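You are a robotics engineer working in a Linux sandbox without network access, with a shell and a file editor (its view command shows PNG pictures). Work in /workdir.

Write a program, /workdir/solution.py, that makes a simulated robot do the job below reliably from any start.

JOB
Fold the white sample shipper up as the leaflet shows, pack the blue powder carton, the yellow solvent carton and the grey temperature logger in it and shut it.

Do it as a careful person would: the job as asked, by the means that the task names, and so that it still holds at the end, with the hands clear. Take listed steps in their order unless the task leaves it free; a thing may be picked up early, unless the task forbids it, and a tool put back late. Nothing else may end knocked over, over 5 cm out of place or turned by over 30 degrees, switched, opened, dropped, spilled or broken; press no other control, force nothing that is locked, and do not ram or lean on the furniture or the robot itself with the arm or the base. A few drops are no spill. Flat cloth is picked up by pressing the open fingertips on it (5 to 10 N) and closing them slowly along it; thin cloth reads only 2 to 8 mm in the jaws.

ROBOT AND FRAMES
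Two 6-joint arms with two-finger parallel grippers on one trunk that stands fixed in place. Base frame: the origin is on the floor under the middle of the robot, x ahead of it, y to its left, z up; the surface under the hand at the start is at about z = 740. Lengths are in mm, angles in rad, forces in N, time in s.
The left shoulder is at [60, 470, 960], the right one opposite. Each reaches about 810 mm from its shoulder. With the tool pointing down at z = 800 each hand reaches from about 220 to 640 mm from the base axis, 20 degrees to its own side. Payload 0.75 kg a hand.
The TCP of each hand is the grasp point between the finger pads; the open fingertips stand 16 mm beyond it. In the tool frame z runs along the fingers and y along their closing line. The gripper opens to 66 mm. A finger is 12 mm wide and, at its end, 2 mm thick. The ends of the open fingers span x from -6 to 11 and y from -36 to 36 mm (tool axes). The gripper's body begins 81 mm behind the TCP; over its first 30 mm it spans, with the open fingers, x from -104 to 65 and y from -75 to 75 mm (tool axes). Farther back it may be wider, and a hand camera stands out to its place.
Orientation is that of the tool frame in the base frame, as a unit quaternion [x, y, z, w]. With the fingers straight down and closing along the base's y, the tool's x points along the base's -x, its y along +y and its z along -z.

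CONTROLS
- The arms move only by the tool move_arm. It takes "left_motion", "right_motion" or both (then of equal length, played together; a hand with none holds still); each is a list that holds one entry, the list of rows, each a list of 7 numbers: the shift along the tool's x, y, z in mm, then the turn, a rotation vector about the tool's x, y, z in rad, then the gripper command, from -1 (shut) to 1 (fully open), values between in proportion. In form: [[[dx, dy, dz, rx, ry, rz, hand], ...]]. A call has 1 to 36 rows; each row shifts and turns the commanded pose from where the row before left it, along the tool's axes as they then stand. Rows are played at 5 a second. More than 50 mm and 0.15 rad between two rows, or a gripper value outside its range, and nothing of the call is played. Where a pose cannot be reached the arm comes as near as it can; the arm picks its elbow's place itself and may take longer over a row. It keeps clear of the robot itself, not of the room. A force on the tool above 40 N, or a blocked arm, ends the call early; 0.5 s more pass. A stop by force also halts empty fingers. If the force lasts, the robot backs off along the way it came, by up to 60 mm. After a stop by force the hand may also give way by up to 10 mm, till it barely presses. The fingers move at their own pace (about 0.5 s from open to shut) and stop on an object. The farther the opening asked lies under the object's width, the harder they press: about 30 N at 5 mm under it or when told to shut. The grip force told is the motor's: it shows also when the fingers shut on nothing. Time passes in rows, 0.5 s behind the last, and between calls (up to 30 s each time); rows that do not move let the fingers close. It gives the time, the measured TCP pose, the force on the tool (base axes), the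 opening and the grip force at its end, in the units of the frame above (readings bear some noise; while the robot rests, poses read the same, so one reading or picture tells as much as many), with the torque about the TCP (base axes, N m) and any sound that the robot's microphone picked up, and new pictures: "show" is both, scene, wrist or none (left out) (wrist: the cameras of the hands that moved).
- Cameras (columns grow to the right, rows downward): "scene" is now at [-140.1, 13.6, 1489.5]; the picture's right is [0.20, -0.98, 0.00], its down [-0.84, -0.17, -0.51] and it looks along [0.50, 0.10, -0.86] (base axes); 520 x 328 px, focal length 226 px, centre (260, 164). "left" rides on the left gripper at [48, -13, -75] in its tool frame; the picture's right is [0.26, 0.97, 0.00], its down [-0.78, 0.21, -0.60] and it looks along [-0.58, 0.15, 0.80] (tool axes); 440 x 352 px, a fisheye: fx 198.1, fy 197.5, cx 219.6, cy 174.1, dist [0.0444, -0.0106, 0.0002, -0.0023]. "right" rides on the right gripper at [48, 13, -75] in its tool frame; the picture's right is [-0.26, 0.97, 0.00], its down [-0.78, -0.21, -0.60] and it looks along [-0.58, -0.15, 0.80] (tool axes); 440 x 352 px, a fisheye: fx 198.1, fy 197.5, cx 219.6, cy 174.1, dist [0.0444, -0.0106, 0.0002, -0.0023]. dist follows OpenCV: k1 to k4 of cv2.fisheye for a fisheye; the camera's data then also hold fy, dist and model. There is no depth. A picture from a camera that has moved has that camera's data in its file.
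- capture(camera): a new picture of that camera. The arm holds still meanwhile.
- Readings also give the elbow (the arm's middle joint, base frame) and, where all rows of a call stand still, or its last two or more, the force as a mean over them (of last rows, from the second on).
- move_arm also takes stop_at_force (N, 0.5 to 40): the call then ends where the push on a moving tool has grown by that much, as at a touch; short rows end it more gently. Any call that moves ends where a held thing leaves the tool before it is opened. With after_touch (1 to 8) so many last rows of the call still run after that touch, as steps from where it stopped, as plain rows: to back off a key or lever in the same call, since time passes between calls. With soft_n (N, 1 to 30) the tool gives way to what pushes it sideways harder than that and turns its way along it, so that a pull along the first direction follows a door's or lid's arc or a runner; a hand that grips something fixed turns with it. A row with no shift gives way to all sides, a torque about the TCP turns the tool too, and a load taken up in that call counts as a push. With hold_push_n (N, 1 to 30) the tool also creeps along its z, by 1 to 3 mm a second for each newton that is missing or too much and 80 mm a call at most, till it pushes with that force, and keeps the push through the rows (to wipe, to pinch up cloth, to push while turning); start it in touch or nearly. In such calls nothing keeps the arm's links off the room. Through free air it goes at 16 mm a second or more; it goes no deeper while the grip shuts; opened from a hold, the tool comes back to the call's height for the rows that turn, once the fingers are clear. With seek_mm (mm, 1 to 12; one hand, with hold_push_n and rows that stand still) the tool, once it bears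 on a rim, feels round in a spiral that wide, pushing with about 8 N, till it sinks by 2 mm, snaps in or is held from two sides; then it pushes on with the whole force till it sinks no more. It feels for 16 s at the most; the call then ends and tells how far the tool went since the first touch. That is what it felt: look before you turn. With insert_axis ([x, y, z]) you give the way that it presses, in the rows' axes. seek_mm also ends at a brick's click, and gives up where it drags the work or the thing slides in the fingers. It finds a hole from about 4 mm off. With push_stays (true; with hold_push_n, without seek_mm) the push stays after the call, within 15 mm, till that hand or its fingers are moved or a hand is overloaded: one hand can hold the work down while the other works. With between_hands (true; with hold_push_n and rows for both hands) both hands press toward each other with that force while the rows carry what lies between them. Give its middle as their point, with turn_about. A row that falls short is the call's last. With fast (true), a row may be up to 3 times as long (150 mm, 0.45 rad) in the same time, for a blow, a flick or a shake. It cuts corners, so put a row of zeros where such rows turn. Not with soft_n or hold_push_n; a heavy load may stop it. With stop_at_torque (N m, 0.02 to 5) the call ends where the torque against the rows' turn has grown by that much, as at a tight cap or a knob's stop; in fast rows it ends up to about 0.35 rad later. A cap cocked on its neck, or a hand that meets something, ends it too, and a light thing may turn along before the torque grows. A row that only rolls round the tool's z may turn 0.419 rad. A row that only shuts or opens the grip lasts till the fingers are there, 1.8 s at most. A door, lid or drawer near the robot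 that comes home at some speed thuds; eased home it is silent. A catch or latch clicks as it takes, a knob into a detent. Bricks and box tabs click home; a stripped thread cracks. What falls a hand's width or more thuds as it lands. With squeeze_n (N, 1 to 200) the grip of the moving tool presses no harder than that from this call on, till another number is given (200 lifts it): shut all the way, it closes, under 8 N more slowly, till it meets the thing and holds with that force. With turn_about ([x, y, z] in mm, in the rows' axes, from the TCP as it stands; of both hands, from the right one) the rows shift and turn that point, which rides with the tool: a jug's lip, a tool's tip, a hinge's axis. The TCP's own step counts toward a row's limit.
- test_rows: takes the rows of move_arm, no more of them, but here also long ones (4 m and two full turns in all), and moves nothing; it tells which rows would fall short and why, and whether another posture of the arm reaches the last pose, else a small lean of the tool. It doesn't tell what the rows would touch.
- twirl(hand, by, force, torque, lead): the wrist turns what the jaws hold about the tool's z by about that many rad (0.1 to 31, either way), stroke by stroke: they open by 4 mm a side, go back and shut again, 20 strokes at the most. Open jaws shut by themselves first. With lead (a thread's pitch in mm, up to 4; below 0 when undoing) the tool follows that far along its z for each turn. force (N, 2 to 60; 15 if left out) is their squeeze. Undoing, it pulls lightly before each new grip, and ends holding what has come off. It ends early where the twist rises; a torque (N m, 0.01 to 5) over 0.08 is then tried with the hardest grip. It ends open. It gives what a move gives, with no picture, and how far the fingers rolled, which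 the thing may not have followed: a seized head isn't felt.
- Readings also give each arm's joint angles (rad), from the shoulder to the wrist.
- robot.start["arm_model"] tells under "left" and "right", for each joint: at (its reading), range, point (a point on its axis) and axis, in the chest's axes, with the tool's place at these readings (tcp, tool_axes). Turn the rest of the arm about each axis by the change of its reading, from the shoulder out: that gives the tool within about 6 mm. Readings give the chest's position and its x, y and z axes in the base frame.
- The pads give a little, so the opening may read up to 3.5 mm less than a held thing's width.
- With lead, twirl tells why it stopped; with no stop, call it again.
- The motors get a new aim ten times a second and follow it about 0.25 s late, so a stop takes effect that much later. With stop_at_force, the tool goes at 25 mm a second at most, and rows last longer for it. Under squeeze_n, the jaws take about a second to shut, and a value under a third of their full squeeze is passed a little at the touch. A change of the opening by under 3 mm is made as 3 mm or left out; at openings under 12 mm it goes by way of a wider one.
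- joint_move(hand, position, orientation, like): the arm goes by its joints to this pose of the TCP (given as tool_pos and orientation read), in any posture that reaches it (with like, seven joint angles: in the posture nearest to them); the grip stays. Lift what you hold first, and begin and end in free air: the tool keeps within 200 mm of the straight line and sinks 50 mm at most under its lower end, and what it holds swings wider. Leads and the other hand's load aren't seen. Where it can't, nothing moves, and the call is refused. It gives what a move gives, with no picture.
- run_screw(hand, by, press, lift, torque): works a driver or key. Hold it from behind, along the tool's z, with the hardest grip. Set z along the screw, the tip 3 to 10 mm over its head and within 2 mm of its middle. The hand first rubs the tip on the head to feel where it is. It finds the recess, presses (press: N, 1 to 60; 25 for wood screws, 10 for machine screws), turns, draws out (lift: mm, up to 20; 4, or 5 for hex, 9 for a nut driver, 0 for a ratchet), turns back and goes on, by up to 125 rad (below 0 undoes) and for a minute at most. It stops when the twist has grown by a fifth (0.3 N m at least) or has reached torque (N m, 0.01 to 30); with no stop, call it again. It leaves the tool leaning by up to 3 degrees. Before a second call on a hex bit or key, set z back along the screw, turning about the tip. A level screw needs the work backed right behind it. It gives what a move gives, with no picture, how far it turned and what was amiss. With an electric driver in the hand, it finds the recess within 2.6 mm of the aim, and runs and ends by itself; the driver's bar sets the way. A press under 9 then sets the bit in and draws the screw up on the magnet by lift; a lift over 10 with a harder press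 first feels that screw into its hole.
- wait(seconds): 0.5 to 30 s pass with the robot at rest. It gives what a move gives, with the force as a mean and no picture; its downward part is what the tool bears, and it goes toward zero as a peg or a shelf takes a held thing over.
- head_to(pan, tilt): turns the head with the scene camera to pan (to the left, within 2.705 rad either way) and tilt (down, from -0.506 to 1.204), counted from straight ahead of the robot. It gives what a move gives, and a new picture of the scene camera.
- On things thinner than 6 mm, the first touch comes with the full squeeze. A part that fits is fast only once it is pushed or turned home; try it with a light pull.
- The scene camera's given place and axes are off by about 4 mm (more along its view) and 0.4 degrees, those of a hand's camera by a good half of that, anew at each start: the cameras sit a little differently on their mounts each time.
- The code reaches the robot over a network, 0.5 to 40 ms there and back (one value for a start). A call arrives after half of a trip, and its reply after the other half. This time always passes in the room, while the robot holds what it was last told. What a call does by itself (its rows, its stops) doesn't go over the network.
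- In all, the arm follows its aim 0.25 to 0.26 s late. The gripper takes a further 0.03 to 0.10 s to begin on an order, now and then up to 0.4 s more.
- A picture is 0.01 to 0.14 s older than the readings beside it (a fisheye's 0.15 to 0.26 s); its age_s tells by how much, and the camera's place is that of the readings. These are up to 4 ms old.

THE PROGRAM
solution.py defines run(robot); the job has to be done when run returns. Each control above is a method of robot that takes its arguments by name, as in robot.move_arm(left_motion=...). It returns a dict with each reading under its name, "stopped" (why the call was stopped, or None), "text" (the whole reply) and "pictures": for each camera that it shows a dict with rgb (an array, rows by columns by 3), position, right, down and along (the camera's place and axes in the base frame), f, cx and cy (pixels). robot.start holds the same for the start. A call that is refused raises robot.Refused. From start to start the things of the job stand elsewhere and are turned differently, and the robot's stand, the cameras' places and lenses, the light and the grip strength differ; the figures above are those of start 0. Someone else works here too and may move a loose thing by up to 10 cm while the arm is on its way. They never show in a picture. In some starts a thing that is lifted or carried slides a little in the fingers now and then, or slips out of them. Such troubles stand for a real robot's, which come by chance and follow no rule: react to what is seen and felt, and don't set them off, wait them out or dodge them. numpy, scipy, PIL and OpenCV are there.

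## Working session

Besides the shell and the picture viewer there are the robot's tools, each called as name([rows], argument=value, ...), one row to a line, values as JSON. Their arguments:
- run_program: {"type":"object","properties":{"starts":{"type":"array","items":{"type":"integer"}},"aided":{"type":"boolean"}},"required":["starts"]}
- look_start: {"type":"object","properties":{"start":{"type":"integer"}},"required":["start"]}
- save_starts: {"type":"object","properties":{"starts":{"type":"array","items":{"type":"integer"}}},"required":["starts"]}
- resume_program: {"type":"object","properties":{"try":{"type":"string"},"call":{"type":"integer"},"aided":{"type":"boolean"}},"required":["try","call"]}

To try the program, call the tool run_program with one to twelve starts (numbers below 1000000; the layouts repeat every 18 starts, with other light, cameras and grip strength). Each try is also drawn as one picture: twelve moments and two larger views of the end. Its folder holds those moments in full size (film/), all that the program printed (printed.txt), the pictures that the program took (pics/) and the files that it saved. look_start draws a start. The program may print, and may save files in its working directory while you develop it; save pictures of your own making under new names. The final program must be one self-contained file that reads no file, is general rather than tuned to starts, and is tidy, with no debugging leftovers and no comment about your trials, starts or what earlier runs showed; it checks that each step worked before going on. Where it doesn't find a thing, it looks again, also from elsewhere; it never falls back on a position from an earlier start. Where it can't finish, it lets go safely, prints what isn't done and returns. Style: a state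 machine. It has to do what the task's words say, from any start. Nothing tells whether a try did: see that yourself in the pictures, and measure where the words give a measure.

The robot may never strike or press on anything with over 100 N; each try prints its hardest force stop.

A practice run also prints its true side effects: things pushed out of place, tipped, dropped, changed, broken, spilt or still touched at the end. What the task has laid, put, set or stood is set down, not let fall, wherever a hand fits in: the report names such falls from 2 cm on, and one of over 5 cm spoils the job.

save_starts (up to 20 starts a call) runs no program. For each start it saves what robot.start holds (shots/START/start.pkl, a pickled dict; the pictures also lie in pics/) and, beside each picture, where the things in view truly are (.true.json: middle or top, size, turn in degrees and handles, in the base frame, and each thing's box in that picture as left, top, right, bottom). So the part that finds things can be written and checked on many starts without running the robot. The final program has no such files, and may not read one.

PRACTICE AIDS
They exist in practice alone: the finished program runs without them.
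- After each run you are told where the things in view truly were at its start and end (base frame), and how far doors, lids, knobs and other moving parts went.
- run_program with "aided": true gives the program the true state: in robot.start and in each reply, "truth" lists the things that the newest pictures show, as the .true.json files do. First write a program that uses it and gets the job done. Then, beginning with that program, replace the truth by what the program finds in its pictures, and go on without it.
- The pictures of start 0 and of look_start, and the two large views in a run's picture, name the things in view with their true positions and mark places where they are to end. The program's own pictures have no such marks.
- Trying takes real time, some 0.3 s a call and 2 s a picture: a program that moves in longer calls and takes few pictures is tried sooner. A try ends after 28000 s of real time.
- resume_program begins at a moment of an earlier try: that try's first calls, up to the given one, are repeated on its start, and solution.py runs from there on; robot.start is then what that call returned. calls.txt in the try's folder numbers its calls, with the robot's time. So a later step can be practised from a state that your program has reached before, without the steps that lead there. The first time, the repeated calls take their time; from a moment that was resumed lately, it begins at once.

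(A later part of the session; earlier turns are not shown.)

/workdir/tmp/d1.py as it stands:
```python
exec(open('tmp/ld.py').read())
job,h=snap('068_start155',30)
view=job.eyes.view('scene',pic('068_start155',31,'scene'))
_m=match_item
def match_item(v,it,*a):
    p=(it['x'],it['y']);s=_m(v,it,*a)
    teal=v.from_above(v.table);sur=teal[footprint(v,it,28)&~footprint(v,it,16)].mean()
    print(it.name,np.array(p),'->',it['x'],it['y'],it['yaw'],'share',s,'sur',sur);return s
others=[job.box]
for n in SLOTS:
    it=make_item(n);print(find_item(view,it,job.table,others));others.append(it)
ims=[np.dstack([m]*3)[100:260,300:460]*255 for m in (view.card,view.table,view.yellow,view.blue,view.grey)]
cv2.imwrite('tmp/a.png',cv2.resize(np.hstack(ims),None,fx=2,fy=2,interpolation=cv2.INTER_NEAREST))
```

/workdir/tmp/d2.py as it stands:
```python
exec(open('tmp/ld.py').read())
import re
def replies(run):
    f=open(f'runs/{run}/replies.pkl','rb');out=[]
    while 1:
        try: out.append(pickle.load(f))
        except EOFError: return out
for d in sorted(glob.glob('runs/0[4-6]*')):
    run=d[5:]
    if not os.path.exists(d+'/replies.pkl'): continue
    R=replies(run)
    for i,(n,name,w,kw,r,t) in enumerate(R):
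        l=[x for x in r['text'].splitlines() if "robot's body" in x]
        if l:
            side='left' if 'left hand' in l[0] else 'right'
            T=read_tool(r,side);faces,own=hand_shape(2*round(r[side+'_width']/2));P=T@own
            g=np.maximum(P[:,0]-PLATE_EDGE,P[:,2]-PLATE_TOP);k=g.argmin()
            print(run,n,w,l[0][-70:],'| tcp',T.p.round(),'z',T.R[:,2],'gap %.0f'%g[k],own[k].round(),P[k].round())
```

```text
truly, parts that move: white sample shipper back wall turns from 90 (shut) to 0 (open) degrees: -0 at the start, -4 to 90.6 on the way, 87.2 at the end; white sample shipper lid turns from 90 (shut) to 0 (open) degrees: -0 at the start, -0.6 to 93.9 on the way, 93.9 at the end; white sample shipper left back ear turns from 90 (shut) to 0 (open) degrees: 0 at the start, -36.1 to 149 on the way, 89.3 at the end; white sample shipper left lid wing turns from 90 (shut) to 0 (open) degrees: 0 at the start, 0 to 150.3 on the way, 87.9 at the end; white sample shipper right back ear turns from 90 (shut) to 0 (open) degrees: 0 at the start, -34.9 to 151.7 on the way, 89.5 at the end; white sample shipper right lid wing turns from 90 (shut) to 0 (open) degrees: 0 at the start, -0.4 to 149.9 on the way, 88.2 at the end; white sample shipper lid flap turns from 90 (shut) to 0 (open) degrees: 0 at the start, -15.4 to 100.7 on the way, 85.6 at the end; white sample shipper left side turns from 90 (shut) to 0 (open) degrees: 0 at the start, 0 to 148.5 on the way, 89.3 at the end
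190 SETBACK [('front_wall', 1809), ('seat', 1408), ('squeeze', 1404)]
Setback while raising the front wall: the inner wall is not folded against the front wall.
205 SETBACK [('front_wall', 1806), ('roll_bent', 1386), ('play', 1000)]
Setback while raising the front wall: a move ended early: stopped in row 31 (right hand): the held thing left the tool; the commanded pose is now the measured one.
231 SETBACK [('front_wall', 1809), ('seat', 1408), ('squeeze', 1404)]
Setback while raising the front wall: the inner wall is not folded against the front wall.
257 SETBACK [('front_wall', 1809), ('seat', 1408), ('squeeze', 1404)]
Setback while raising the front wall: the inner wall is not folded against the front wall.
350 front_wall.seat heard: click, click
END t=1376 real=947 at 394 -37 0 err -4 -1 -0 RW88(+2) FL86(-28) RBE90(-0) LID94(+1) LS89(+3) LBE89(-4) BW87(-1) LFE90(-6) RS89(+3) LW88(-1) RFE90(-1) FW89(-1) WT84(-1) IW95(+0)

start 166: the program ran to its end; ended at 848 s after 249 calls; force stops 0; side effects: none; picture: runs/070_start166/film.png
truly, at the start (base frame, mm): white sample shipper middle [317.0, 333.0, 741.0], turned -79.0 degrees; blue powder carton middle [449.0, 137.0, 755.0], turned -51.0 degrees; white sample shipper inside top [319.0, 333.0, 743.0], turned -79.0 degrees; yellow solvent carton middle [315.0, 126.0, 755.0], turned -42.0 degrees; grey temperature logger middle [314.0, -95.0, 749.0], turned 121.0 degrees; white sample shipper left side middle [296.0, 439.0, 741.0], turned to 0.0 degrees (shut 90.0, open 0.0); white sample shipper left back ear middle [375.0, 454.0, 741.0], turned to 0.0 degrees (shut 90.0, open 0.0); white sample shipper right side middle [337.0, 227.0, 741.0], turned to 0.0 degrees (shut 90.0,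 open 0.0); white sample shipper left front ear middle [215.0, 423.0, 741.0], turned to -0.0 degrees (shut 90.0, open 0.0); white sample shipper right front ear middle [256.0, 211.0, 741.0], turned to -0.0 degrees (shut 90.0, open 0.0); white sample shipper back wall middle [396.0, 348.0, 741.0], turned to -0.0 degrees (shut 90.0, open 0.0); white sample shipper right back ear middle [416.0, 242.0, 741.0], turned to 0.0 degrees (shut 90.0, open 0.0); white sample shipper front wall middle [237.0, 318.0, 741.0], turned to -0.0 degrees (shut 90.0, open 0.0); white sample shipper left lid wing middle [455.0, 459.0, 741.0], turned to 0.0 degrees (shut 90.0, open 0.0); white sample shipper wall top middle [213.0, 313.0, 741.0], turned to -0.0 degrees (shut 90.0, open 0.0); white sample shipper inner wall middle [189.0, 308.0, 741.0], turned to 0.0 degrees (shut 90.0, open 0.0)
truly, at the end (base frame, mm): white sample shipper inside top [383.0, -25.0, 743.0], turned 0.0 degrees; white sample shipper wall top middle [383.0, -82.0, 785.0], turned to 89.4 degrees (shut 90.0, open 0.0); white sample shipper front wall middle [383.0, -86.0, 763.0], turned to 89.3 degrees (shut 90.0, open 0.0); white sample shipper inner wall middle [383.0, -79.0, 763.0], turned to 89.6 degrees (shut 90.0, open 0.0); white sample shipper lid flap middle [383.0, -74.0, 765.0], turned to 85.3 degrees (shut 90.0, open 0.0)
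truly, parts that move: white sample shipper left side turns from 90 (shut) to 0 (open) degrees: 0 at the start, 0 to 147.3 on the way, 89.4 at the end; white sample shipper left back ear turns from 90 (shut) to 0 (open) degrees: 0 at the start, -31.1 to 150.5 on the way, 89.3 at the end; white sample shipper right side turns from 90 (shut) to 0 (open) degrees: 0 at the start, 0 to 144.9 on the way, 89.4 at the end; white sample shipper left front ear turns from 90 (shut) to 0 (open) degrees: -0 at the start, -31.2 to 149.3 on the way, 89.5 at the end; white sample shipper right front ear turns from 90 (shut) to 0 (open) degrees: -0 at the start, -24.5 to 152.4 on the way, 89.5 at the end; white sample shipper back wall turns from 90 (shut) to 0 (open) degrees: -0 at the start, -1.6 to 90.6 on the way, 87.1 at the end; white sample shipper right back ear turns from 90 (shut) to 0 (open) degrees: 0 at the start, -24.5 to 149.8 on the way, 89.3 at the end; white sample shipper front wall turns from 90 (shut) to 0 (open) degrees: -0 at the start, -2.1 to 90 on the way, 89.3 at the end
177 lock.press_rim heard: click, click
END t=848 real=662 at 383 -26 0 err -0 -6 -1 LS89(+4) LFE90(-6) LBE89(-2) FW89(+2) BW87(-5) WT89(-6) LW88(+1) IW90(+6) LID94(+1) RS89(+2) RFE90(-6) FL85(-25) RW88(+1) RBE89(-1)

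start 167: the program ran to its end; ended at 840 s after 259 calls; force stops 1, the hardest at 40 N; side effects: none; picture: runs/070_start167/film.png
truly, at the start (base frame, mm): white sample shipper middle [397.0, 237.0, 741.0], turned -69.0 degrees; blue powder carton middle [387.0, -49.0, 755.0], turned -67.0 degrees; white sample shipper inside top [399.0, 238.0, 743.0], turned -69.0 degrees; yellow solvent carton middle [382.0, -176.0, 755.0], turned 126.0 degrees; grey temperature logger middle [494.0, 58.0, 749.0], turned -70.0 degrees; white sample shipper wall top middle [299.0, 199.0, 741.0], turned to -0.0 degrees (shut 90.0, open 0.0); white sample shipper inner wall middle [276.0, 190.0, 741.0], turned to 0.0 degrees (shut 90.0, open 0.0); white sample shipper front wall middle [322.0, 208.0, 741.0], turned to -0.0 degrees (shut 90.0, open 0.0); white sample shipper right front ear middle [359.0, 106.0, 741.0], turned to -0.0 degrees (shut 90.0, open 0.0); white sample shipper left front ear middle [281.0, 308.0, 741.0], turned to -0.0 degrees (shut 90.0, open 0.0); white sample shipper right side middle [436.0, 136.0, 741.0], turned to 0.0 degrees (shut 90.0, open 0.0); white sample shipper left side middle [358.0, 338.0, 741.0], turned to 0.0 degrees (shut 90.0, open 0.0); white sample shipper back wall middle [473.0, 266.0, 741.0], turned to -0.0 degrees (shut 90.0, open 0.0); white sample shipper right back ear middle [511.0, 165.0, 741.0], turned to 0.0 degrees (shut 90.0, open 0.0); white sample shipper left back ear middle [433.0, 366.0, 741.0], turned to 0.0 degrees (shut 90.0, open 0.0); white sample shipper lid middle [543.0, 293.0, 741.0], turned to -0.0 degrees (shut 90.0, open 0.0)
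truly, at the end (base frame, mm): white sample shipper inside top [379.0, -38.0, 743.0], turned -1.0 degrees; white sample shipper wall top middle [378.0, -96.0, 785.0], turned to 90.1 degrees (shut 90.0, open 0.0); white sample shipper front wall middle [378.0, -99.0, 763.0], turned to 89.3 degrees (shut 90.0, open 0.0); white sample shipper inner wall middle [378.0, -92.0, 763.0], turned to 89.0 degrees (shut 90.0, open 0.0)
truly, parts that move: white sample shipper wall top turns from 90 (shut) to 0 (open) degrees: -0 at the start, -0.5 to 98.1 on the way, 90.1 at the end; white sample shipper inner wall turns from 90 (shut) to 0 (open) degrees: 0 at the start, 0 to 111 on the way, 89 at the end; white sample shipper front wall turns from 90 (shut) to 0 (open) degrees: -0 at the start, -3.2 to 90.5 on the way, 89.3 at the end; white sample shipper right front ear turns from 90 (shut) to 0 (open) degrees: -0 at the start, -38.4 to 150.1 on the way, 89.6 at the end; white sample shipper left front ear turns from 90 (shut) to 0 (open) degrees: -0 at the start, -34.5 to 151.2 on the way, 89.5 at the end; white sample shipper right side turns from 90 (shut) to 0 (open) degrees: 0 at the start, 0 to 149 on the way, 89.9 at the end; white sample shipper left side turns from 90 (shut) to 0 (open) degrees: 0 at the start, 0 to 148 on the way, 89.6 at the end; white sample shipper back wall turns from 90 (shut) to 0 (open) degrees: -0 at the start, -3 to 90.6 on the way, 87.2 at the end
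20 SETBACK [('clear', 1663), ('approach', 1533)]
Setback while moving the items out of the way: the blue carton is not where it was.
55 SETBACK [('place', 1730), ('slide', 1723), ('stroke', 1703), ('play', 1000)]
Setback while bringing the blank between the hands: a move ended early: stopped in row 4 (left hand): the force on the tool passed its limit at 40 N (the readings are from after the stop); the commanded pose is now the measured on
185 front_wall.seat heard: click, click
END t=840 real=645 at 379 -40 -1 err 5 2 0 LS90(+3) LFE90(-5) LBE90(-1) LW89(-1) FW89(+0) WT90(-7) RFE90(-2) IW89(+7) BW87(-0) LID95(-0) RS90(+2) FL84(-24) RW88(+1) RBE89(-0)

start 168: the program ran to its end; ended at 799 s after 238 calls; force stops 0; side effects: none; picture: runs/070_start168/film.png
truly, at the start (base frame, mm): white sample shipper middle [484.0, 194.0, 741.0], turned -25.0 degrees; blue powder carton middle [381.0, -28.0, 755.0], turned -158.0 degrees; white sample shipper inside top [485.0, 196.0, 743.0], turned -25.0 degrees; yellow solvent carton middle [301.0, -129.0, 755.0], turned 76.0 degrees; grey temperature logger middle [505.0, -204.0, 749.0], turned -115.0 degrees; white sample shipper left front ear middle [351.0, 164.0, 741.0], turned to -0.0 degrees (shut 90.0, open 0.0); white sample shipper left side middle [386.0, 240.0, 741.0], turned to 0.0 degrees (shut 90.0, open 0.0); white sample shipper front wall middle [450.0, 121.0, 741.0], turned to -0.0 degrees (shut 90.0, open 0.0); white sample shipper wall top middle [440.0, 98.0, 741.0], turned to -0.0 degrees (shut 90.0, open 0.0); white sample shipper left back ear middle [420.0, 312.0, 741.0], turned to 0.0 degrees (shut 90.0, open 0.0); white sample shipper inner wall middle [429.0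, 76.0, 741.0], turned to 0.0 degrees (shut 90.0, open 0.0); white sample shipper back wall middle [518.0, 268.0, 741.0], turned to -0.0 degrees (shut 90.0, open 0.0); white sample shipper left lid wing middle [462.0, 380.0, 741.0], turned to 0.0 degrees (shut 90.0, open 0.0); white sample shipper right front ear middle [547.0, 74.0, 741.0], turned to -0.0 degrees (shut 90.0, open 0.0); white sample shipper right side middle [582.0, 149.0, 741.0], turned to 0.0 degrees (shut 90.0, open 0.0); white sample shipper lid middle [550.0, 336.0, 741.0], turned to -0.0 degrees (shut 90.0, open 0.0)
truly, at the end (base frame, mm): white sample shipper inside top [389.0, -33.0, 743.0], turned -1.0 degrees; white sample shipper wall top middle [388.0, -91.0, 785.0], turned to 87.2 degrees (shut 90.0, open 0.0); white sample shipper front wall middle [388.0, -94.0, 763.0], turned to 89.3 degrees (shut 90.0, open 0.0); white sample shipper inner wall middle [388.0, -87.0, 764.0], turned to 91.9 degrees (shut 90.0, open 0.0)
truly, parts that move: white sample shipper left front ear turns from 90 (shut) to 0 (open) degrees: -0 at the start, -33.7 to 149.6 on the way, 89.5 at the end; white sample shipper left side turns from 90 (shut) to 0 (open) degrees: 0 at the start, 0 to 147.9 on the way, 89.4 at the end; white sample shipper front wall turns from 90 (shut) to 0 (open) degrees: -0 at the start, -1.8 to 90.6 on the way, 89.3 at the end; white sample shipper wall top turns from 90 (shut) to 0 (open) degrees: -0 at the start, -0.6 to 98 on the way, 87.2 at the end; white sample shipper left back ear turns from 90 (shut) to 0 (open) degrees: 0 at the start, -33.7 to 150 on the way, 89.3 at the end; white sample shipper inner wall turns from 90 (shut) to 0 (open) degrees: 0 at the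 start, 0 to 109.9 on the way, 91.9 at the end; white sample shipper back wall turns from 90 (shut) to 0 (open) degrees: -0 at the start, -2.4 to 90.6 on the way, 87.4 at the end; white sample shipper left lid wing turns from 90 (shut) to 0 (open) degrees: 0 at the start, 0 to 150.6 on the way, 88.1 at the end
15 SETBACK [('clear', 1664), ('run', 1544)]
Setback while moving the items out of the way: the logger is not between the fingers.
164 front_wall.seat heard: click, click
END t=799 real=586 at 389 -35 -1 err -4 -2 -1 LW88(+2) LBE89(-1) LS89(+4) LID94(+1) BW87(-6) FL85(-24) LFE90(-7) IW92(+4) WT87(-6) FW89(+2) RW88(-0) RBE90(-1) RS89(+1) RFE90(-4)

start 169: the program ran to its end; ended at 829 s after 252 calls; force stops 0; side effects: none; picture: runs/070_start169/film.png
truly, at the start (base frame, mm): white sample shipper middle [450.0, 166.0, 741.0], turned -3.0 degrees; blue powder carton middle [558.0, -213.0, 755.0], turned -83.0 degrees; white sample shipper inside top [451.0, 168.0, 743.0], turned -3.0 degrees; yellow solvent carton middle [475.0, -93.0, 755.0], turned 139.0 degrees; grey temperature logger middle [392.0, -76.0, 749.0], turned -85.0 degrees; white sample shipper left side middle [343.0, 172.0, 741.0], turned to 0.0 degrees (shut 90.0, open 0.0); white sample shipper left back ear middle [348.0, 252.0, 741.0], turned to 0.0 degrees (shut 90.0, open 0.0); white sample shipper back wall middle [455.0, 247.0, 741.0], turned to -0.0 degrees (shut 90.0, open 0.0); white sample shipper left front ear middle [338.0, 90.0, 741.0], turned to -0.0 degrees (shut 90.0, open 0.0); white sample shipper front wall middle [446.0, 85.0, 741.0], turned to -0.0 degrees (shut 90.0, open 0.0); white sample shipper left lid wing middle [362.0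, 331.0, 741.0], turned to 0.0 degrees (shut 90.0, open 0.0); white sample shipper inner wall middle [443.0, 36.0, 741.0], turned to 0.0 degrees (shut 90.0, open 0.0); white sample shipper wall top middle [444.0, 61.0, 741.0], turned to -0.0 degrees (shut 90.0, open 0.0); white sample shipper lid middle [460.0, 322.0, 741.0], turned to -0.0 degrees (shut 90.0, open 0.0); white sample shipper right side middle [558.0, 160.0, 741.0], turned to 0.0 degrees (shut 90.0, open 0.0); white sample shipper right back ear middle [563.0, 240.0, 741.0], turned to 0.0 degrees (shut 90.0, open 0.0)
truly, at the end (base frame, mm): white sample shipper inside top [386.0, -30.0, 743.0], turned -1.0 degrees; white sample shipper wall top middle [385.0, -88.0, 784.0], turned to 91.1 degrees (shut 90.0, open 0.0); white sample shipper front wall middle [385.0, -91.0, 763.0], turned to 89.3 degrees (shut 90.0, open 0.0); white sample shipper inner wall middle [385.0, -84.0, 763.0], turned to 88.0 degrees (shut 90.0, open 0.0); white sample shipper lid flap middle [385.0, -80.0, 764.0], turned to 85.2 degrees (shut 90.0, open 0.0)
truly, parts that move: white sample shipper left side turns from 90 (shut) to 0 (open) degrees: 0 at the start, 0 to 147.3 on the way, 89.4 at the end; white sample shipper left back ear turns from 90 (shut) to 0 (open) degrees: 0 at the start, -30.9 to 149.8 on the way, 89.3 at the end; white sample shipper back wall turns from 90 (shut) to 0 (open) degrees: -0 at the start, -2 to 90.6 on the way, 87.3 at the end; white sample shipper left front ear turns from 90 (shut) to 0 (open) degrees: -0 at the start, -30.9 to 150.8 on the way, 89.5 at the end; white sample shipper front wall turns from 90 (shut) to 0 (open) degrees: -0 at the start, -2.8 to 90.5 on the way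, 89.3 at the end; white sample shipper left lid wing turns from 90 (shut) to 0 (open) degrees: 0 at the start, 0 to 149.6 on the way, 87.4 at the end; white sample shipper inner wall turns from 90 (shut) to 0 (open) degrees: 0 at the start, 0 to 110 on the way, 88 at the end; white sample shipper wall top turns from 90 (shut) to 0 (open) degrees: -0 at the start, -0.6 to 97.6 on the way, 91.1 at the end
26 SETBACK [('clear', 1663), ('approach', 1533)]
Setback while moving the items out of the way: the logger is not where it was.
180 lock.press_rim heard: click, click
END t=829 real=628 at 386 -32 -1 err -3 1 -0 IW88(+9) WT91(-9) LW87(-1) FW89(-2) LFE90(-8) FL85(-26) LBE89(-1) LID94(-1) RFE90(-4) BW87(+2) LS89(+3) RW88(+2) RBE89(-0) RS90(+2)

start 170: the program ran to its end; ended at 867 s after 266 calls; force stops 0; side effects: none; picture: runs/070_start170/film.png
truly, at the start (base frame, mm): white sample shipper middle [338.0, 344.0, 741.0], turned 42.0 degrees; blue powder carton middle [236.0, 134.0, 755.0], turned 11.0 degrees; white sample shipper inside top [337.0, 345.0, 743.0], turned 42.0 degrees; yellow solvent carton middle [296.0, -88.0, 755.0], turned 3.0 degrees; grey temperature logger middle [388.0, -77.0, 749.0], turned 83.0 degrees; white sample shipper left front ear middle [312.0, 210.0, 741.0], turned to -0.0 degrees (shut 90.0, open 0.0); white sample shipper right back ear middle [365.0, 475.0, 741.0], turned to 0.0 degrees (shut 90.0, open 0.0); white sample shipper right side middle [419.0, 416.0, 741.0], turned to 0.0 degrees (shut 90.0, open 0.0); white sample shipper right lid wing middle [305.0, 527.0, 741.0], turned to 0.0 degrees (shut 90.0, open 0.0); white sample shipper back wall middle [284.0, 404.0, 741.0], turned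 to -0.0 degrees (shut 90.0, open 0.0); white sample shipper lid middle [234.0, 461.0, 741.0], turned to -0.0 degrees (shut 90.0, open 0.0); white sample shipper left side middle [257.0, 272.0, 741.0], turned to 0.0 degrees (shut 90.0, open 0.0); white sample shipper right front ear middle [473.0, 354.0, 741.0], turned to -0.0 degrees (shut 90.0, open 0.0); white sample shipper inner wall middle [424.0, 246.0, 741.0], turned to 0.0 degrees (shut 90.0, open 0.0); white sample shipper wall top middle [408.0, 265.0, 741.0], turned to -0.0 degrees (shut 90.0, open 0.0); white sample shipper front wall middle [391.0, 283.0, 741.0], turned to -0.0 degrees (shut 90.0, open 0.0)
truly, at the end (base frame, mm): white sample shipper inside top [377.0, -34.0, 743.0], turned -1.0 degrees; white sample shipper wall top middle [376.0, -91.0, 785.0], turned to 89.7 degrees (shut 90.0, open 0.0); white sample shipper front wall middle [376.0, -95.0, 763.0], turned to 89.3 degrees (shut 90.0, open 0.0); white sample shipper inner wall middle [376.0, -88.0, 763.0], turned to 89.3 degrees (shut 90.0, open 0.0); white sample shipper lid flap middle [376.0, -83.0, 765.0], turned to 85.3 degrees (shut 90.0, open 0.0)
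truly, parts that move: white sample shipper left front ear turns from 90 (shut) to 0 (open) degrees: -0 at the start, -27.9 to 151.1 on the way, 89.5 at the end; white sample shipper right back ear turns from 90 (shut) to 0 (open) degrees: 0 at the start, -28.8 to 151.2 on the way, 89.4 at the end; white sample shipper right side turns from 90 (shut) to 0 (open) degrees: 0 at the start, 0 to 146.8 on the way, 90.1 at the end; white sample shipper right lid wing turns from 90 (shut) to 0 (open) degrees: 0 at the start, 0 to 150.9 on the way, 88.1 at the end; white sample shipper back wall turns from 90 (shut) to 0 (open) degrees: -0 at the start, -2.6 to 90.6 on the way, 87.1 at the end; white sample shipper lid turns from 90 (shut) to 0 (open) degrees: -0 at the start, -0.9 to 94.2 on the way, 94.2 at the end; white sample shipper left side turns from 90 (shut) to 0 (open) degrees: 0 at the start, 0 to 146.6 on the way, 89.4 at the end; white sample shipper right front ear turns from 90 (shut) to 0 (open) degrees: -0 at the start, -28.8 to 150.5 on the way, 89.6 at the end
194 lock.press_rim heard: click, click
END t=867 real=658 at 377 -35 -1 err -1 -1 -0 BW87(-4) LID94(+3) RW88(+1) RBE89(-1) FL85(-27) RS90(+2) LFE90(-6) LW88(+0) LBE89(-2) LS89(+3) FW89(+0) RFE90(-8) WT90(-5) IW89(+8)

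start 171: the program ran to its end; ended at 781 s after 235 calls; force stops 0; side effects: none; picture: runs/070_start171/film.png
truly, at the start (base frame, mm): white sample shipper middle [388.0, 269.0, 741.0], turned -94.0 degrees; blue powder carton middle [344.0, -194.0, 755.0], turned -18.0 degrees; white sample shipper inside top [390.0, 269.0, 743.0], turned -94.0 degrees; yellow solvent carton middle [578.0, -38.0, 755.0], turned -167.0 degrees; grey temperature logger middle [392.0, -19.0, 749.0], turned 161.0 degrees; white sample shipper back wall middle [469.0, 263.0, 741.0], turned to -0.0 degrees (shut 90.0, open 0.0); white sample shipper left side middle [397.0, 377.0, 741.0], turned to 0.0 degrees (shut 90.0, open 0.0); white sample shipper front wall middle [308.0, 276.0, 741.0], turned to -0.0 degrees (shut 90.0, open 0.0); white sample shipper left back ear middle [476.0, 371.0, 741.0], turned to 0.0 degrees (shut 90.0, open 0.0); white sample shipper right side middle [380.0, 162.0, 741.0], turned to 0.0 degrees (shut 90.0, open 0.0); white sample shipper wall top middle [283.0, 277.0, 741.0], turned to -0.0 degrees (shut 90.0, open 0.0); white sample shipper left front ear middle [314.0, 383.0, 741.0], turned to -0.0 degrees (shut 90.0, open 0.0); white sample shipper right back ear middle [460.0, 156.0, 741.0], turned to 0.0 degrees (shut 90.0, open 0.0); white sample shipper lid middle [544.0, 258.0, 741.0], turned to -0.0 degrees (shut 90.0, open 0.0); white sample shipper inner wall middle [259.0, 279.0, 741.0], turned to 0.0 degrees (shut 90.0, open 0.0); white sample shipper right front ear middle [298.0, 168.0, 741.0], turned to -0.0 degrees (shut 90.0, open 0.0)
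truly, at the end (base frame, mm): white sample shipper inside top [397.0, -32.0, 743.0], turned -1.0 degrees; white sample shipper wall top middle [396.0, -89.0, 784.0], turned to 90.9 degrees (shut 90.0, open 0.0); white sample shipper front wall middle [396.0, -93.0, 763.0], turned to 89.3 degrees (shut 90.0, open 0.0); white sample shipper inner wall middle [396.0, -86.0, 763.0], turned to 88.1 degrees (shut 90.0, open 0.0)
truly, parts that move: white sample shipper back wall turns from 90 (shut) to 0 (open) degrees: -0 at the start, -3.9 to 90.6 on the way, 87.2 at the end; white sample shipper left side turns from 90 (shut) to 0 (open) degrees: 0 at the start, 0 to 149.6 on the way, 89.6 at the end; white sample shipper front wall turns from 90 (shut) to 0 (open) degrees: -0 at the start, -2.9 to 90.1 on the way, 89.3 at the end; white sample shipper left back ear turns from 90 (shut) to 0 (open) degrees: 0 at the start, -40.8 to 149.7 on the way, 89.3 at the end; white sample shipper right side turns from 90 (shut) to 0 (open) degrees: 0 at the start, 0 to 148.9 on the way, 90 at the end; white sample shipper wall top turns from 90 (shut) to 0 (open) degrees: -0 at the start, -0.6 to 97.8 on the way, 90.9 at the end; white sample shipper left front ear turns from 90 (shut) to 0 (open) degrees: -0 at the start, -40.9 to 150.4 on the way, 89.6 at the end; white sample shipper right back ear turns from 90 (shut) to 0 (open) degrees: 0 at the start, -38.1 to 151.6 on the way, 89.3 at the end
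161 front_wall.seat heard: click, click
END t=781 real=602 at 397 -33 -1 err -4 -3 1 LFE90(-7) LS90(+4) WT91(-2) IW88(+10) FW89(+1) LBE89(-1) RFE90(-8) RS90(+3) BW87(-3) RBE89(-0) LW88(+2) LID95(-2) FL84(-23) RW88(+0)

start 172: the program ran to its end; ended at 849 s after 250 calls; force stops 0; side effects: none; picture: runs/070_start172/film.png
truly, at the start (base frame, mm): white sample shipper middle [465.0, 260.0, 741.0], turned -13.0 degrees; blue powder carton middle [433.0, -108.0, 755.0], turned -106.0 degrees; white sample shipper inside top [466.0, 262.0, 743.0], turned -13.0 degrees; yellow solvent carton middle [514.0, -34.0, 755.0], turned -171.0 degrees; grey temperature logger middle [383.0, 52.0, 749.0], turned 150.0 degrees; white sample shipper left side middle [360.0, 284.0, 741.0], turned to 0.0 degrees (shut 90.0, open 0.0); white sample shipper left back ear middle [378.0, 363.0, 741.0], turned to 0.0 degrees (shut 90.0, open 0.0); white sample shipper left front ear middle [342.0, 204.0, 741.0], turned to -0.0 degrees (shut 90.0, open 0.0); white sample shipper back wall middle [483.0, 339.0, 741.0], turned to -0.0 degrees (shut 90.0, open 0.0); white sample shipper front wall middle [447.0, 182.0, 741.0], turned to -0.0 degrees (shut 90.0, open 0.0); white sample shipper left lid wing middle [406.0, 437.0, 741.0], turned to 0.0 degrees (shut 90.0, open 0.0); white sample shipper wall top middle [442.0, 157.0, 741.0], turned to -0.0 degrees (shut 90.0, open 0.0); white sample shipper inner wall middle [436.0, 134.0, 741.0], turned to 0.0 degrees (shut 90.0, open 0.0); white sample shipper lid middle [500.0, 413.0, 741.0], turned to -0.0 degrees (shut 90.0, open 0.0); white sample shipper right side middle [571.0, 236.0, 741.0],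 turned to 0.0 degrees (shut 90.0, open 0.0); white sample shipper right back ear middle [588.0, 314.0, 741.0], turned to 0.0 degrees (shut 90.0, open 0.0)
truly, at the end (base frame, mm): white sample shipper inside top [380.0, -33.0, 743.0], turned -1.0 degrees; white sample shipper wall top middle [379.0, -91.0, 785.0], turned to 89.6 degrees (shut 90.0, open 0.0); white sample shipper front wall middle [379.0, -94.0, 763.0], turned to 89.3 degrees (shut 90.0, open 0.0); white sample shipper inner wall middle [379.0, -87.0, 763.0], turned to 89.4 degrees (shut 90.0, open 0.0); white sample shipper lid flap middle [379.0, -82.0, 765.0], turned to 85.6 degrees (shut 90.0, open 0.0)
truly, parts that move: white sample shipper left side turns from 90 (shut) to 0 (open) degrees: 0 at the start, 0 to 146.8 on the way, 89.9 at the end; white sample shipper left back ear turns from 90 (shut) to 0 (open) degrees: 0 at the start, -28.6 to 150.8 on the way, 89.3 at the end; white sample shipper left front ear turns from 90 (shut) to 0 (open) degrees: -0 at the start, -28.6 to 150.8 on the way, 89.6 at the end; white sample shipper back wall turns from 90 (shut) to 0 (open) degrees: -0 at the start, -2.9 to 90.6 on the way, 87.1 at the end; white sample shipper front wall turns from 90 (shut) to 0 (open) degrees: -0 at the start, -2.6 to 90.6 on the way, 89.3 at the end; white sample shipper left lid wing turns from 90 (shut) to 0 (open) degrees: 0 at the start, 0 to 150.9 on the way, 88 at the end; white sample shipper wall top turns from 90 (shut) to 0 (open) degrees: -0 at the start, -0.6 to 97.8 on the way, 89.6 at the end; white sample shipper inner wall turns from 90 (shut) to 0 (open) degrees: 0 at the start, 0 to 109.5 on the way, 89.4 at the end
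178 lock.press_rim heard: click, click
END t=849 real=636 at 380 -35 -1 err 3 1 1 LW88(+2) LBE89(-0) LS90(+3) LID94(+2) BW87(-2) FL86(-27) IW89(+5) LFE90(-9) WT90(-5) FW89(-1) RW88(+1) RBE89(-0) RS90(+2) RFE90(-1)

start 174: the program ran to its end; ended at 813 s after 254 calls; force stops 0; side effects: none; picture: runs/070_start174/film.png
truly, at the start (base frame, mm): white sample shipper middle [515.0, 213.0, 741.0], turned 120.0 degrees; blue powder carton middle [406.0, -81.0, 755.0], turned 157.0 degrees; white sample shipper inside top [513.0, 213.0, 743.0], turned 120.0 degrees; yellow solvent carton middle [518.0, -163.0, 755.0], turned -64.0 degrees; grey temperature logger middle [541.0, -23.0, 749.0], turned -116.0 degrees; white sample shipper lid middle [380.0, 135.0, 741.0], turned to -0.0 degrees (shut 90.0, open 0.0); white sample shipper right lid wing middle [329.0, 218.0, 741.0], turned to 0.0 degrees (shut 90.0, open 0.0); white sample shipper back wall middle [445.0, 173.0, 741.0], turned to -0.0 degrees (shut 90.0, open 0.0); white sample shipper right back ear middle [392.0, 267.0, 741.0], turned to 0.0 degrees (shut 90.0, open 0.0); white sample shipper lid flap middle [318.0, 99.0, 741.0], turned to 0.0 degrees (shut 90.0, open 0.0); white sample shipper left lid wing middle [426.0, 49.0, 741.0], turned to 0.0 degrees (shut 90.0, open 0.0); white sample shipper right side middle [461.0, 307.0, 741.0], turned to 0.0 degrees (shut 90.0, open 0.0); white sample shipper left back ear middle [500.0, 80.0, 741.0], turned to 0.0 degrees (shut 90.0, open 0.0); white sample shipper left side middle [569.0, 120.0, 741.0], turned to 0.0 degrees (shut 90.0, open 0.0); white sample shipper front wall middle [585.0, 254.0, 741.0], turned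 to -0.0 degrees (shut 90.0, open 0.0); white sample shipper right front ear middle [532.0, 348.0, 741.0], turned to -0.0 degrees (shut 90.0, open 0.0)
truly, at the end (base frame, mm): white sample shipper middle [384.0, -38.0, 741.0], turned -2.0 degrees; white sample shipper inside top [384.0, -36.0, 743.0], turned -2.0 degrees; white sample shipper wall top middle [382.0, -94.0, 785.0], turned to 86.6 degrees (shut 90.0, open 0.0); white sample shipper front wall middle [382.0, -97.0, 763.0], turned to 89.3 degrees (shut 90.0, open 0.0); white sample shipper inner wall middle [383.0, -90.0, 764.0], turned to 92.4 degrees (shut 90.0, open 0.0); white sample shipper lid flap middle [383.0, -86.0, 768.0], turned to 86.7 degrees (shut 90.0, open 0.0)
truly, parts that move: white sample shipper lid turns from 90 (shut) to 0 (open) degrees: -0 at the start, -0.3 to 92.6 on the way, 92.6 at the end; white sample shipper right lid wing turns from 90 (shut) to 0 (open) degrees: 0 at the start, 0 to 151.1 on the way, 87.7 at the end; white sample shipper back wall turns from 90 (shut) to 0 (open) degrees: -0 at the start, -1.7 to 90.6 on the way, 87 at the end; white sample shipper right back ear turns from 90 (shut) to 0 (open) degrees: 0 at the start, -35.3 to 150.3 on the way, 89.3 at the end; white sample shipper lid flap turns from 90 (shut) to 0 (open) degrees: 0 at the start, -16.7 to 115.8 on the way, 86.7 at the end; white sample shipper left lid wing turns from 90 (shut) to 0 (open) degrees: 0 at the start, 0 to 150.4 on the way, 87.7 at the end; white sample shipper right side turns from 90 (shut) to 0 (open) degrees: 0 at the start, 0 to 148.3 on the way, 89.1 at the end; white sample shipper left back ear turns from 90 (shut) to 0 (open) degrees: 0 at the start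, -34.6 to 150.4 on the way, 89.3 at the end
180 front_wall.seat heard: click, click
END t=813 real=634 at 384 -38 -2 err -1 2 1 LW88(+2) RBE89(-1) RS89(-1) FL87(-27) RW88(+1) LID93(+1) RFE90(-7) LBE89(-1) BW87(-3) LS89(+4) FW89(+0) WT87(-3) IW92(+4) LFE90(-6)

start 176: the program ran to its end; ended at 796 s after 239 calls; force stops 0; side effects: none; picture: runs/070_start176/film.png
truly, at the start (base frame, mm): white sample shipper middle [549.0, 216.0, 741.0], turned 0.0 degrees; blue powder carton middle [548.0, -167.0, 755.0], turned 106.0 degrees; white sample shipper inside top [549.0, 218.0, 743.0], turned 0.0 degrees; yellow solvent carton middle [494.0, -44.0, 755.0], turned -28.0 degrees; grey temperature logger middle [332.0, -15.0, 749.0], turned -72.0 degrees; white sample shipper left back ear middle [441.0, 295.0, 741.0], turned to 0.0 degrees (shut 90.0, open 0.0); white sample shipper left side middle [441.0, 215.0, 741.0], turned to 0.0 degrees (shut 90.0, open 0.0); white sample shipper left lid wing middle [450.0, 374.0, 741.0], turned to 0.0 degrees (shut 90.0, open 0.0); white sample shipper left front ear middle [442.0, 132.0, 741.0], turned to -0.0 degrees (shut 90.0, open 0.0); white sample shipper back wall middle [548.0, 297.0, 741.0], turned to -0.0 degrees (shut 90.0, open 0.0); white sample shipper inner wall middle [550.0, 86.0, 741.0], turned to 0.0 degrees (shut 90.0, open 0.0); white sample shipper lid middle [548.0, 372.0, 741.0], turned to -0.0 degrees (shut 90.0, open 0.0); white sample shipper wall top middle [550.0, 110.0, 741.0], turned to -0.0 degrees (shut 90.0, open 0.0); white sample shipper front wall middle [550.0, 135.0, 741.0], turned to -0.0 degrees (shut 90.0, open 0.0); white sample shipper lid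 flap middle [547.0, 443.0, 741.0], turned to 0.0 degrees (shut 90.0, open 0.0); white sample shipper right back ear middle [656.0, 297.0, 741.0], turned to 0.0 degrees (shut 90.0, open 0.0)
truly, at the end (base frame, mm): white sample shipper inside top [379.0, -34.0, 743.0], turned -1.0 degrees; white sample shipper wall top middle [378.0, -92.0, 784.0], turned to 91.6 degrees (shut 90.0, open 0.0); white sample shipper front wall middle [378.0, -95.0, 763.0], turned to 89.3 degrees (shut 90.0, open 0.0); white sample shipper inner wall middle [378.0, -88.0, 763.0], turned to 87.5 degrees (shut 90.0, open 0.0)
truly, parts that move: white sample shipper left back ear turns from 90 (shut) to 0 (open) degrees: 0 at the start, -34.5 to 150.3 on the way, 89.3 at the end; white sample shipper left side turns from 90 (shut) to 0 (open) degrees: 0 at the start, 0 to 148.1 on the way, 89.7 at the end; white sample shipper left lid wing turns from 90 (shut) to 0 (open) degrees: 0 at the start, 0 to 150.8 on the way, 88.5 at the end; white sample shipper left front ear turns from 90 (shut) to 0 (open) degrees: -0 at the start, -34.6 to 150.4 on the way, 89.5 at the end; white sample shipper back wall turns from 90 (shut) to 0 (open) degrees: -0 at the start, -2.8 to 90.6 on the way, 87.2 at the end; white sample shipper inner wall turns from 90 (shut) to 0 (open) degrees: 0 at the start, 0 to 110.1 on the way, 87.5 at the end; white sample shipper lid turns from 90 (shut) to 0 (open) degrees: -0 at the start, -2.2 to 95 on the way, 95 at the end; white sample shipper wall top turns from 90 (shut) to 0 (open) degrees: -0 at the start, -0.6 to 97.5 on the way, 91.6 at the end
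167 lock.press_rim heard: click, click
END t=796 real=596 at 379 -36 -1 err 0 -1 0 LW88(-0) LBE89(-1) LFE90(-5) IW88(+9) FL84(-24) WT92(-8) LID95(-1) LS90(+3) FW89(-1) BW87(+0) RW88(+0) RBE89(-1) RS90(+2) RFE90(-4)
```

```bash
cd /workdir; cat tmp/iw.py; N=8 python3 tmp/iw.py 'runs/070_start16[2456]' 2>&1 | cut -c1-220 | head -80
```

```text
"""iw.py RUN : the calls of the roll, against the true box"""
import sys,glob,os
exec(open('tmp/ld.py').read())
SH={'wall top':'T','front wall':'F','inner wall':'I'}
for run in sorted(sum((glob.glob('runs/'+p) for p in sys.argv[1:]),[])):
    run=run[5:];R=replies(run);ks=sorted(int(os.path.basename(f)[4:-4]) for f in glob.glob(f'runs/{run}/snap*.pkl'))
    A={};out=[];P=None
    for k,(n,w,kw,r,tr) in R.items():
        for t in tr or []:
            if t['name']=='white sample shipper': P=t
            if 'now' in t and t['name'][21:] in SH: A[SH[t['name'][21:]]]=round(t['now'])
        last=w.split('.')[-1]
        if last in('roll','roll_flat','roll_bent','seat','press_rim','squeeze','straddle','turn_in','x') and 'right_motion' in kw and 'lid' not in w and 'tucks' not in w:
            arm=snap(run,max(x for x in ks if x<k)).right;wd=r['right_width']
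            T=on_table(*P['centre'][:2],P['yaw']).inverse()@arm.pose_at(np.delete(r['right_joint angles'],2)/RAD)
            a,b=sorted([T@(TIP+[0,s*wd/2,0]) for s in(1,-1)],key=lambda p:-p[1])
            out.append(f"{k}{last[:2]} ({a[1]:.0f},{a[2]:.0f})({b[1]:.0f},{b[2]:.0f}) w{wd:.1f} F{A['F']} T{A['T']} I{A['I']}"+(f" up{P['centre'][2]-741:.0f}" if P['centre'][2]>741 else '')+'!'*r['text'].count('click')+(' STOP' if r['stopped'] else ''))
    a=int(os.environ.get('A',0));print(run[4:],' | '.join(out[a:a+int(os.environ.get('N',8))]))
```

```bash
cd /workdir && cp tmp/ld.py tmp/ld2.py && sed -i "s#tmp/ld.py#tmp/ld2.py#" tmp/t_clear.py tmp/t_items.py tmp/d1.py tmp/d2.py && cat >> tmp/ld.py <<'E'
_r,_s=replies,snap
def replies(run): return {r[0]:r[1:] for r in _r(run)}
def snap(run,k): return _s(run,k)[0]
E
N=30 python3 tmp/iw.py '070_start16[45]' | sed 's/ | /\n   /g'; N=5 python3 tmp/iw.py '070_start16[26789]' '070_start17*' '068*'| cut -c1-330; cat tmp/rp.py | head -20
```

```text
start164 166ro (-177,70)(-177,70) w0.0 F20 T1 I0
   167ro (-28,3)(-66,3) w37.9 F88 T96 I46
   168sq (-42,3)(-61,3) w19.2 F90 T32 I128
   169sq (-38,5)(-64,5) w26.2 F88 T48 I108 up1
   170sq (-40,5)(-61,5) w20.6 F89 T39 I119 up2
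   171sq (-36,6)(-64,6) w27.4 F87 T49 I105 up2
   172sq (-38,6)(-61,6) w22.6 F88 T47 I110 up2
   173sq (-34,6)(-63,6) w29.0 F87 T49 I102 up1
   174sq (-40,5)(-60,5) w20.4 F89 T38 I121 up2
   175sq (-37,5)(-64,5) w27.1 F88 T49 I106 up2
   176sq (-41,6)(-60,6) w19.7 F90 T34 I126 up3
   177sq (-37,6)(-63,6) w26.4 F88 T47 I107 up2
   191ro (-97,99)(-121,60) w46.1 F50 T46 I71
   192ro (-26,14)(-64,13) w38.2 F85 T55 I80
   193ro (-27,11)(-65,11) w38.2 F86 T55 I83
   194sq (-41,4)(-61,4) w19.9 F90 T34 I125 up1
   195sq (-38,6)(-64,6) w26.4 F88 T48 I108 up3
   196sq (-41,6)(-62,6) w21.1 F89 T42 I117 up3
   197sq (-39,3)(-67,3) w27.8 F88 T49 I107
   198sq (-41,3)(-61,3) w20.2 F89 T36 I123
   199sq (-38,3)(-65,3) w26.9 F88 T44 I112
   200sq (-40,3)(-61,3) w20.6 F89 T37 I122 up1
   201sq (-37,3)(-65,3) w27.1 F87 T47 I107
   202sq (-41,3)(-61,3) w19.7 F90 T33 I126
   203sq (-38,3)(-65,3) w26.4 F88 T44 I112
   223ro (-97,100)(-121,61) w45.8 F46 T48 I73
   224ro (-32,26)(-62,25) w29.3 F88 T58 I81 STOP
   238ro (-95,100)(-120,61) w46.1 F52 T47 I69
   239ro (-28,10)(-67,10) w38.4 F86 T52 I86
   240ro (-29,7)(-67,8) w38.4 F86 T55 I86
start165 163ro (-180,69)(-180,69) w0.0 F18 T1 I0
   164ro (-31,5)(-69,5) w38.4 F90 T98 I49
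   165sq (-53,3)(-61,3) w8.1 F90 T70 I110
   166se (-52,3)(-61,3) w8.7 F90 T72 I108
   167se (-53,3)(-61,3) w8.7 F90 T72 I108
   168se (-27,11)(-94,11) w66.1 F83 T58 I80
   178ro (-100,98)(-125,59) w45.9 F51 T52 I63
   179ro (-27,11)(-65,11) w38.1 F84 T61 I75
   180ro (-28,8)(-66,8) w38.1 F85 T62 I78
   181sq (-42,3)(-61,3) w19.0 F90 T31 I129 up1
   182sq (-39,6)(-65,6) w25.8 F88 T44 I113 up2
   183sq (-42,4)(-62,4) w19.9 F90 T36 I124 up2
   184sq (-40,3)(-66,3) w26.3 F88 T46 I110
   185sq (-41,3)(-61,3) w19.9 F90 T32 I126
   186sq (-42,3)(-68,3) w26.0 F89 T37 I122
   187sq (-42,2)(-62,2) w19.9 F89 T35 I124
   188sq (-41,3)(-67,3) w26.0 F89 T40 I119
   189sq (-41,3)(-61,3) w20.4 F89 T38 I121 up1
   190sq (-39,2)(-66,2) w26.9 F88 T44 I112
   204ro (-99,100)(-123,61) w45.9 F49 T46 I73
   205ro (-33,29)(-61,29) w28.3 F91 T56 I79 STOP
   219ro (-99,99)(-123,61) w45.9 F52 T49 I70
   220ro (-29,10)(-67,10) w38.4 F84 T55 I84
   221ro (-29,10)(-68,10) w38.4 F84 T56 I85
   222sq (-43,4)(-62,4) w19.0 F90 T31 I129 up1
   223sq (-39,8)(-64,8) w25.5 F88 T43 I114 up3
   224sq (-41,7)(-62,7) w21.0 F89 T41 I118 up3
   225sq (-39,3)(-66,3) w27.4 F88 T50 I106 up1
   226sq (-42,3)(-62,3) w19.3 F90 T32 I128
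   227sq (-42,3)(-67,3) w25.5 F89 T35 I124
start124 170ro (-176,69)(-176,69) w0.0 F20 T1 I0 | 171ro (-26,6)(-65,6) w38.9 F90 T98 I52 | 172sq (-48,3)(-56,3) w8.1 F90 T70 I110 up1 | 173se (-48,3)(-57,3) w8.8 F90 T74 I106 | 174se (-48,3)(-57,3) w8.8 F90 T74 I106
start125 166ro (-179,68)(-179,68) w0.0 F20 T1 I0 | 167ro (-29,6)(-68,6) w38.4 F90 T98 I56 | 168sq (-49,6)(-57,6) w8.1 F90 T70 I111 | 169se (-49,3)(-58,3) w9.0 F90 T83 I97!! | 170se (-49,3)(-58,3) w9.0 F90 T83 I97
start126 
start127 194ro (-183,69)(-183,69) w0.0 F19 T1 I0 | 195ro (-33,6)(-71,6) w38.2 F90 T97 I50 | 196sq (-56,3)(-64,3) w8.2 F90 T70 I110 up1 | 197se (-56,2)(-65,2) w8.7 F90 T74 I106 | 198se (-56,4)(-65,4) w8.7 F90 T74 I106
start137 149ro (-177,71)(-177,71) w0.0 F20 T1 I1 | 150ro (-30,9)(-68,9) w38.0 F90 T98 I51 | 151sq (-51,11)(-59,11) w8.2 F90 T69 I111 | 152se (-51,3)(-60,3) w9.2 F90 T81 I99!! | 153se (-51,3)(-60,3) w9.2 F90 T81 I99
start142 188ro (-175,69)(-175,69) w0.0 F20 T1 I0 | 189ro (-23,8)(-62,8) w38.9 F88 T97 I46 | 190sq (-49,5)(-57,5) w8.5 F90 T71 I109 up1 | 191se (-48,4)(-57,4) w9.0 F90 T78 I102 | 192se (-48,3)(-57,3) w8.8 F90 T78 I102
start143 157ro (-179,69)(-179,69) w0.0 F18 T1 I1 | 158ro (-27,9)(-65,9) w37.6 F90 T98 I49 | 159sq (-50,9)(-58,9) w8.2 F90 T70 I111 | 160se (-50,4)(-59,4) w9.1 F90 T80 I100!! | 161se (-50,2)(-59,2) w9.1 F90 T80 I100
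start144 180ro (-171,75)(-171,75) w0.0 F20 T1 I0 | 181ro (-24,14)(-62,14) w38.1 F88 T98 I52 | 182sq (-45,14)(-53,14) w8.4 F90 T70 I110 up1 | 183se (-43,3)(-52,3) w9.0 F90 T81 I99!! | 184se (-43,3)(-52,3) w9.0 F90 T81 I99 up1
start145 187ro (-181,69)(-181,69) w0.0 F18 T1 I0 | 188ro (-32,9)(-71,9) w38.6 F90 T98 I49 | 189ro (-32,9)(-71,9) w38.6 F90 T98 I49 | 190sq (-57,9)(-65,9) w8.2 F90 T70 I110 | 191se (-55,3)(-64,3) w9.1 F90 T81 I100!!
start155 
start162 207ro (-169,74)(-169,74) w0.0 F19 T1 I0 | 208ro (-22,12)(-60,12) w38.7 F90 T98 I49 | 209sq (-43,14)(-52,14) w8.3 F90 T70 I110 | 210se (-42,3)(-51,3) w9.1 F90 T81 I100!! | 211se (-42,3)(-52,3) w9.1 F90 T81 I100 up1
start166 162ro (-178,69)(-178,69) w0.0 F18 T1 I0 | 163ro (-29,7)(-68,7) w38.8 F89 T97 I48 | 164ro (-29,7)(-68,7) w38.8 F89 T97 I47 | 165sq (-54,5)(-63,5) w8.4 F90 T69 I111 | 166se (-54,3)(-64,3) w9.2 F90 T77 I103
start167 182ro (-175,71)(-175,71) w0.0 F18 T1 I0 | 183ro (-28,8)(-67,8) w38.4 F90 T98 I52 | 184sq (-50,8)(-58,8) w8.2 F90 T69 I111 | 185se (-49,3)(-58,3) w9.3 F90 T80 I100!! | 186se (-49,2)(-58,2) w9.1 F90 T80 I100
start168 161ro (-177,70)(-177,70) w0.0 F21 T1 I0 | 162ro (-25,11)(-63,10) w38.3 F91 T98 I46 | 163sq (-51,11)(-59,11) w8.1 F90 T70 I110 | 164se (-49,3)(-58,3) w9.0 F90 T81 I100!! | 165se (-50,3)(-59,3) w9.0 F90 T81 I100
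start169 166ro (-176,70)(-176,70) w0.0 F18 T1 I0 | 167ro (-29,6)(-68,6) w38.1 F90 T98 I50 | 168sq (-52,4)(-60,4) w8.1 F90 T70 I110 up1 | 169se (-52,3)(-61,3) w8.7 F90 T73 I107 | 170se (-52,3)(-61,3) w8.7 F90 T73 I107
start170 179ro (-176,69)(-176,69) w0.0 F17 T1 I0 | 180ro (-28,6)(-67,6) w38.5 F90 T98 I51 | 181ro (-29,5)(-67,5) w38.3 F90 T98 I51 | 182sq (-51,3)(-59,3) w8.1 F90 T70 I110 up1 | 183se (-50,2)(-59,2) w8.8 F90 T72 I109
start171 158ro (-180,72)(-180,72) w0.0 F19 T1 I0 | 159ro (-32,9)(-70,9) w37.8 F89 T98 I52 | 160sq (-53,11)(-62,11) w8.4 F90 T71 I109 | 161se (-53,3)(-62,3) w9.0 F90 T81 I99!! | 162se (-53,3)(-62,3) w9.0 F90 T81 I99
start172 164ro (-177,69)(-177,69) w0.0 F20 T1 I0 | 165ro (-27,8)(-66,7) w38.6 F90 T98 I49 | 166sq (-50,4)(-58,4) w8.2 F90 T71 I110 up1 | 167se (-51,3)(-60,3) w8.9 F90 T74 I106 | 168se (-51,2)(-60,2) w8.9 F90 T74 I106
start174 177ro (-172,70)(-172,70) w0.0 F19 T1 I0 | 178ro (-25,10)(-63,10) w37.8 F88 T98 I49 | 179sq (-48,9)(-56,9) w8.1 F90 T73 I107 | 180se (-47,3)(-57,3) w9.2 F90 T81 I100!! | 181se (-47,3)(-56,3) w9.0 F90 T81 I100 up1
start176 153ro (-181,71)(-181,71) w0.0 F20 T1 I0 | 154ro (-31,6)(-69,6) w38.4 F90 T98 I50 | 155sq (-53,5)(-62,5) w8.4 F90 T70 I110 | 156se (-53,3)(-62,3) w8.7 F90 T79 I101 | 157se (-53,3)(-62,3) w8.7 F90 T79 I101
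import sys
exec(open('tmp/ld.py').read())
np.set_printoptions(precision=0,suppress=True,linewidth=200)
run,a,b=sys.argv[1],int(sys.argv[2]),int(sys.argv[3])
R=replies(run);job=snap(run,a)
SH={'back wall':'BW','wall top':'WT','front wall':'FW','inner wall':'IW','left side':'LS','right side':'RS','left front ear':'LFE','right front ear':'RFE'} if len(sys.argv)>4 else {'back wall':'BW','lid':'LID','lid flap':'FL','wall top':'WT','front wall':'FW','left lid wing':'LW','right lid wing':'RW'}
for k in range(a+1,b+1):
    name,w,kw,r,tr=R[k]
    s=''
    for t in tr or []:
        if t['name']=='white sample shipper': s+=f" at {np.array(t['centre'])} {t['yaw']:.0f} tilt{t['tilt']}"
        if 'now' in t and t['name'][21:] in SH: s+=f" {SH[t['name'][21:]]}{t['now']:.0f}"
    o=''
    for arm in job.rig.arms:
        if arm.side+'_motion' in kw:
            q=np.delete(r[arm.side+'_joint angles'],2)/RAD
            o+=f" {arm.side[0]}{len(kw[arm.side+'_motion'][0])} {job.box.pose.inverse()@(arm.pose_at(q)@TIP)} F{np.array(r[arm.side+'_contact_force'])} w{r[arm.side+'_width']}"
    print(k,w,o,*sorted(s.split(' at ')[-1].split()) if 0 else (s,))
```

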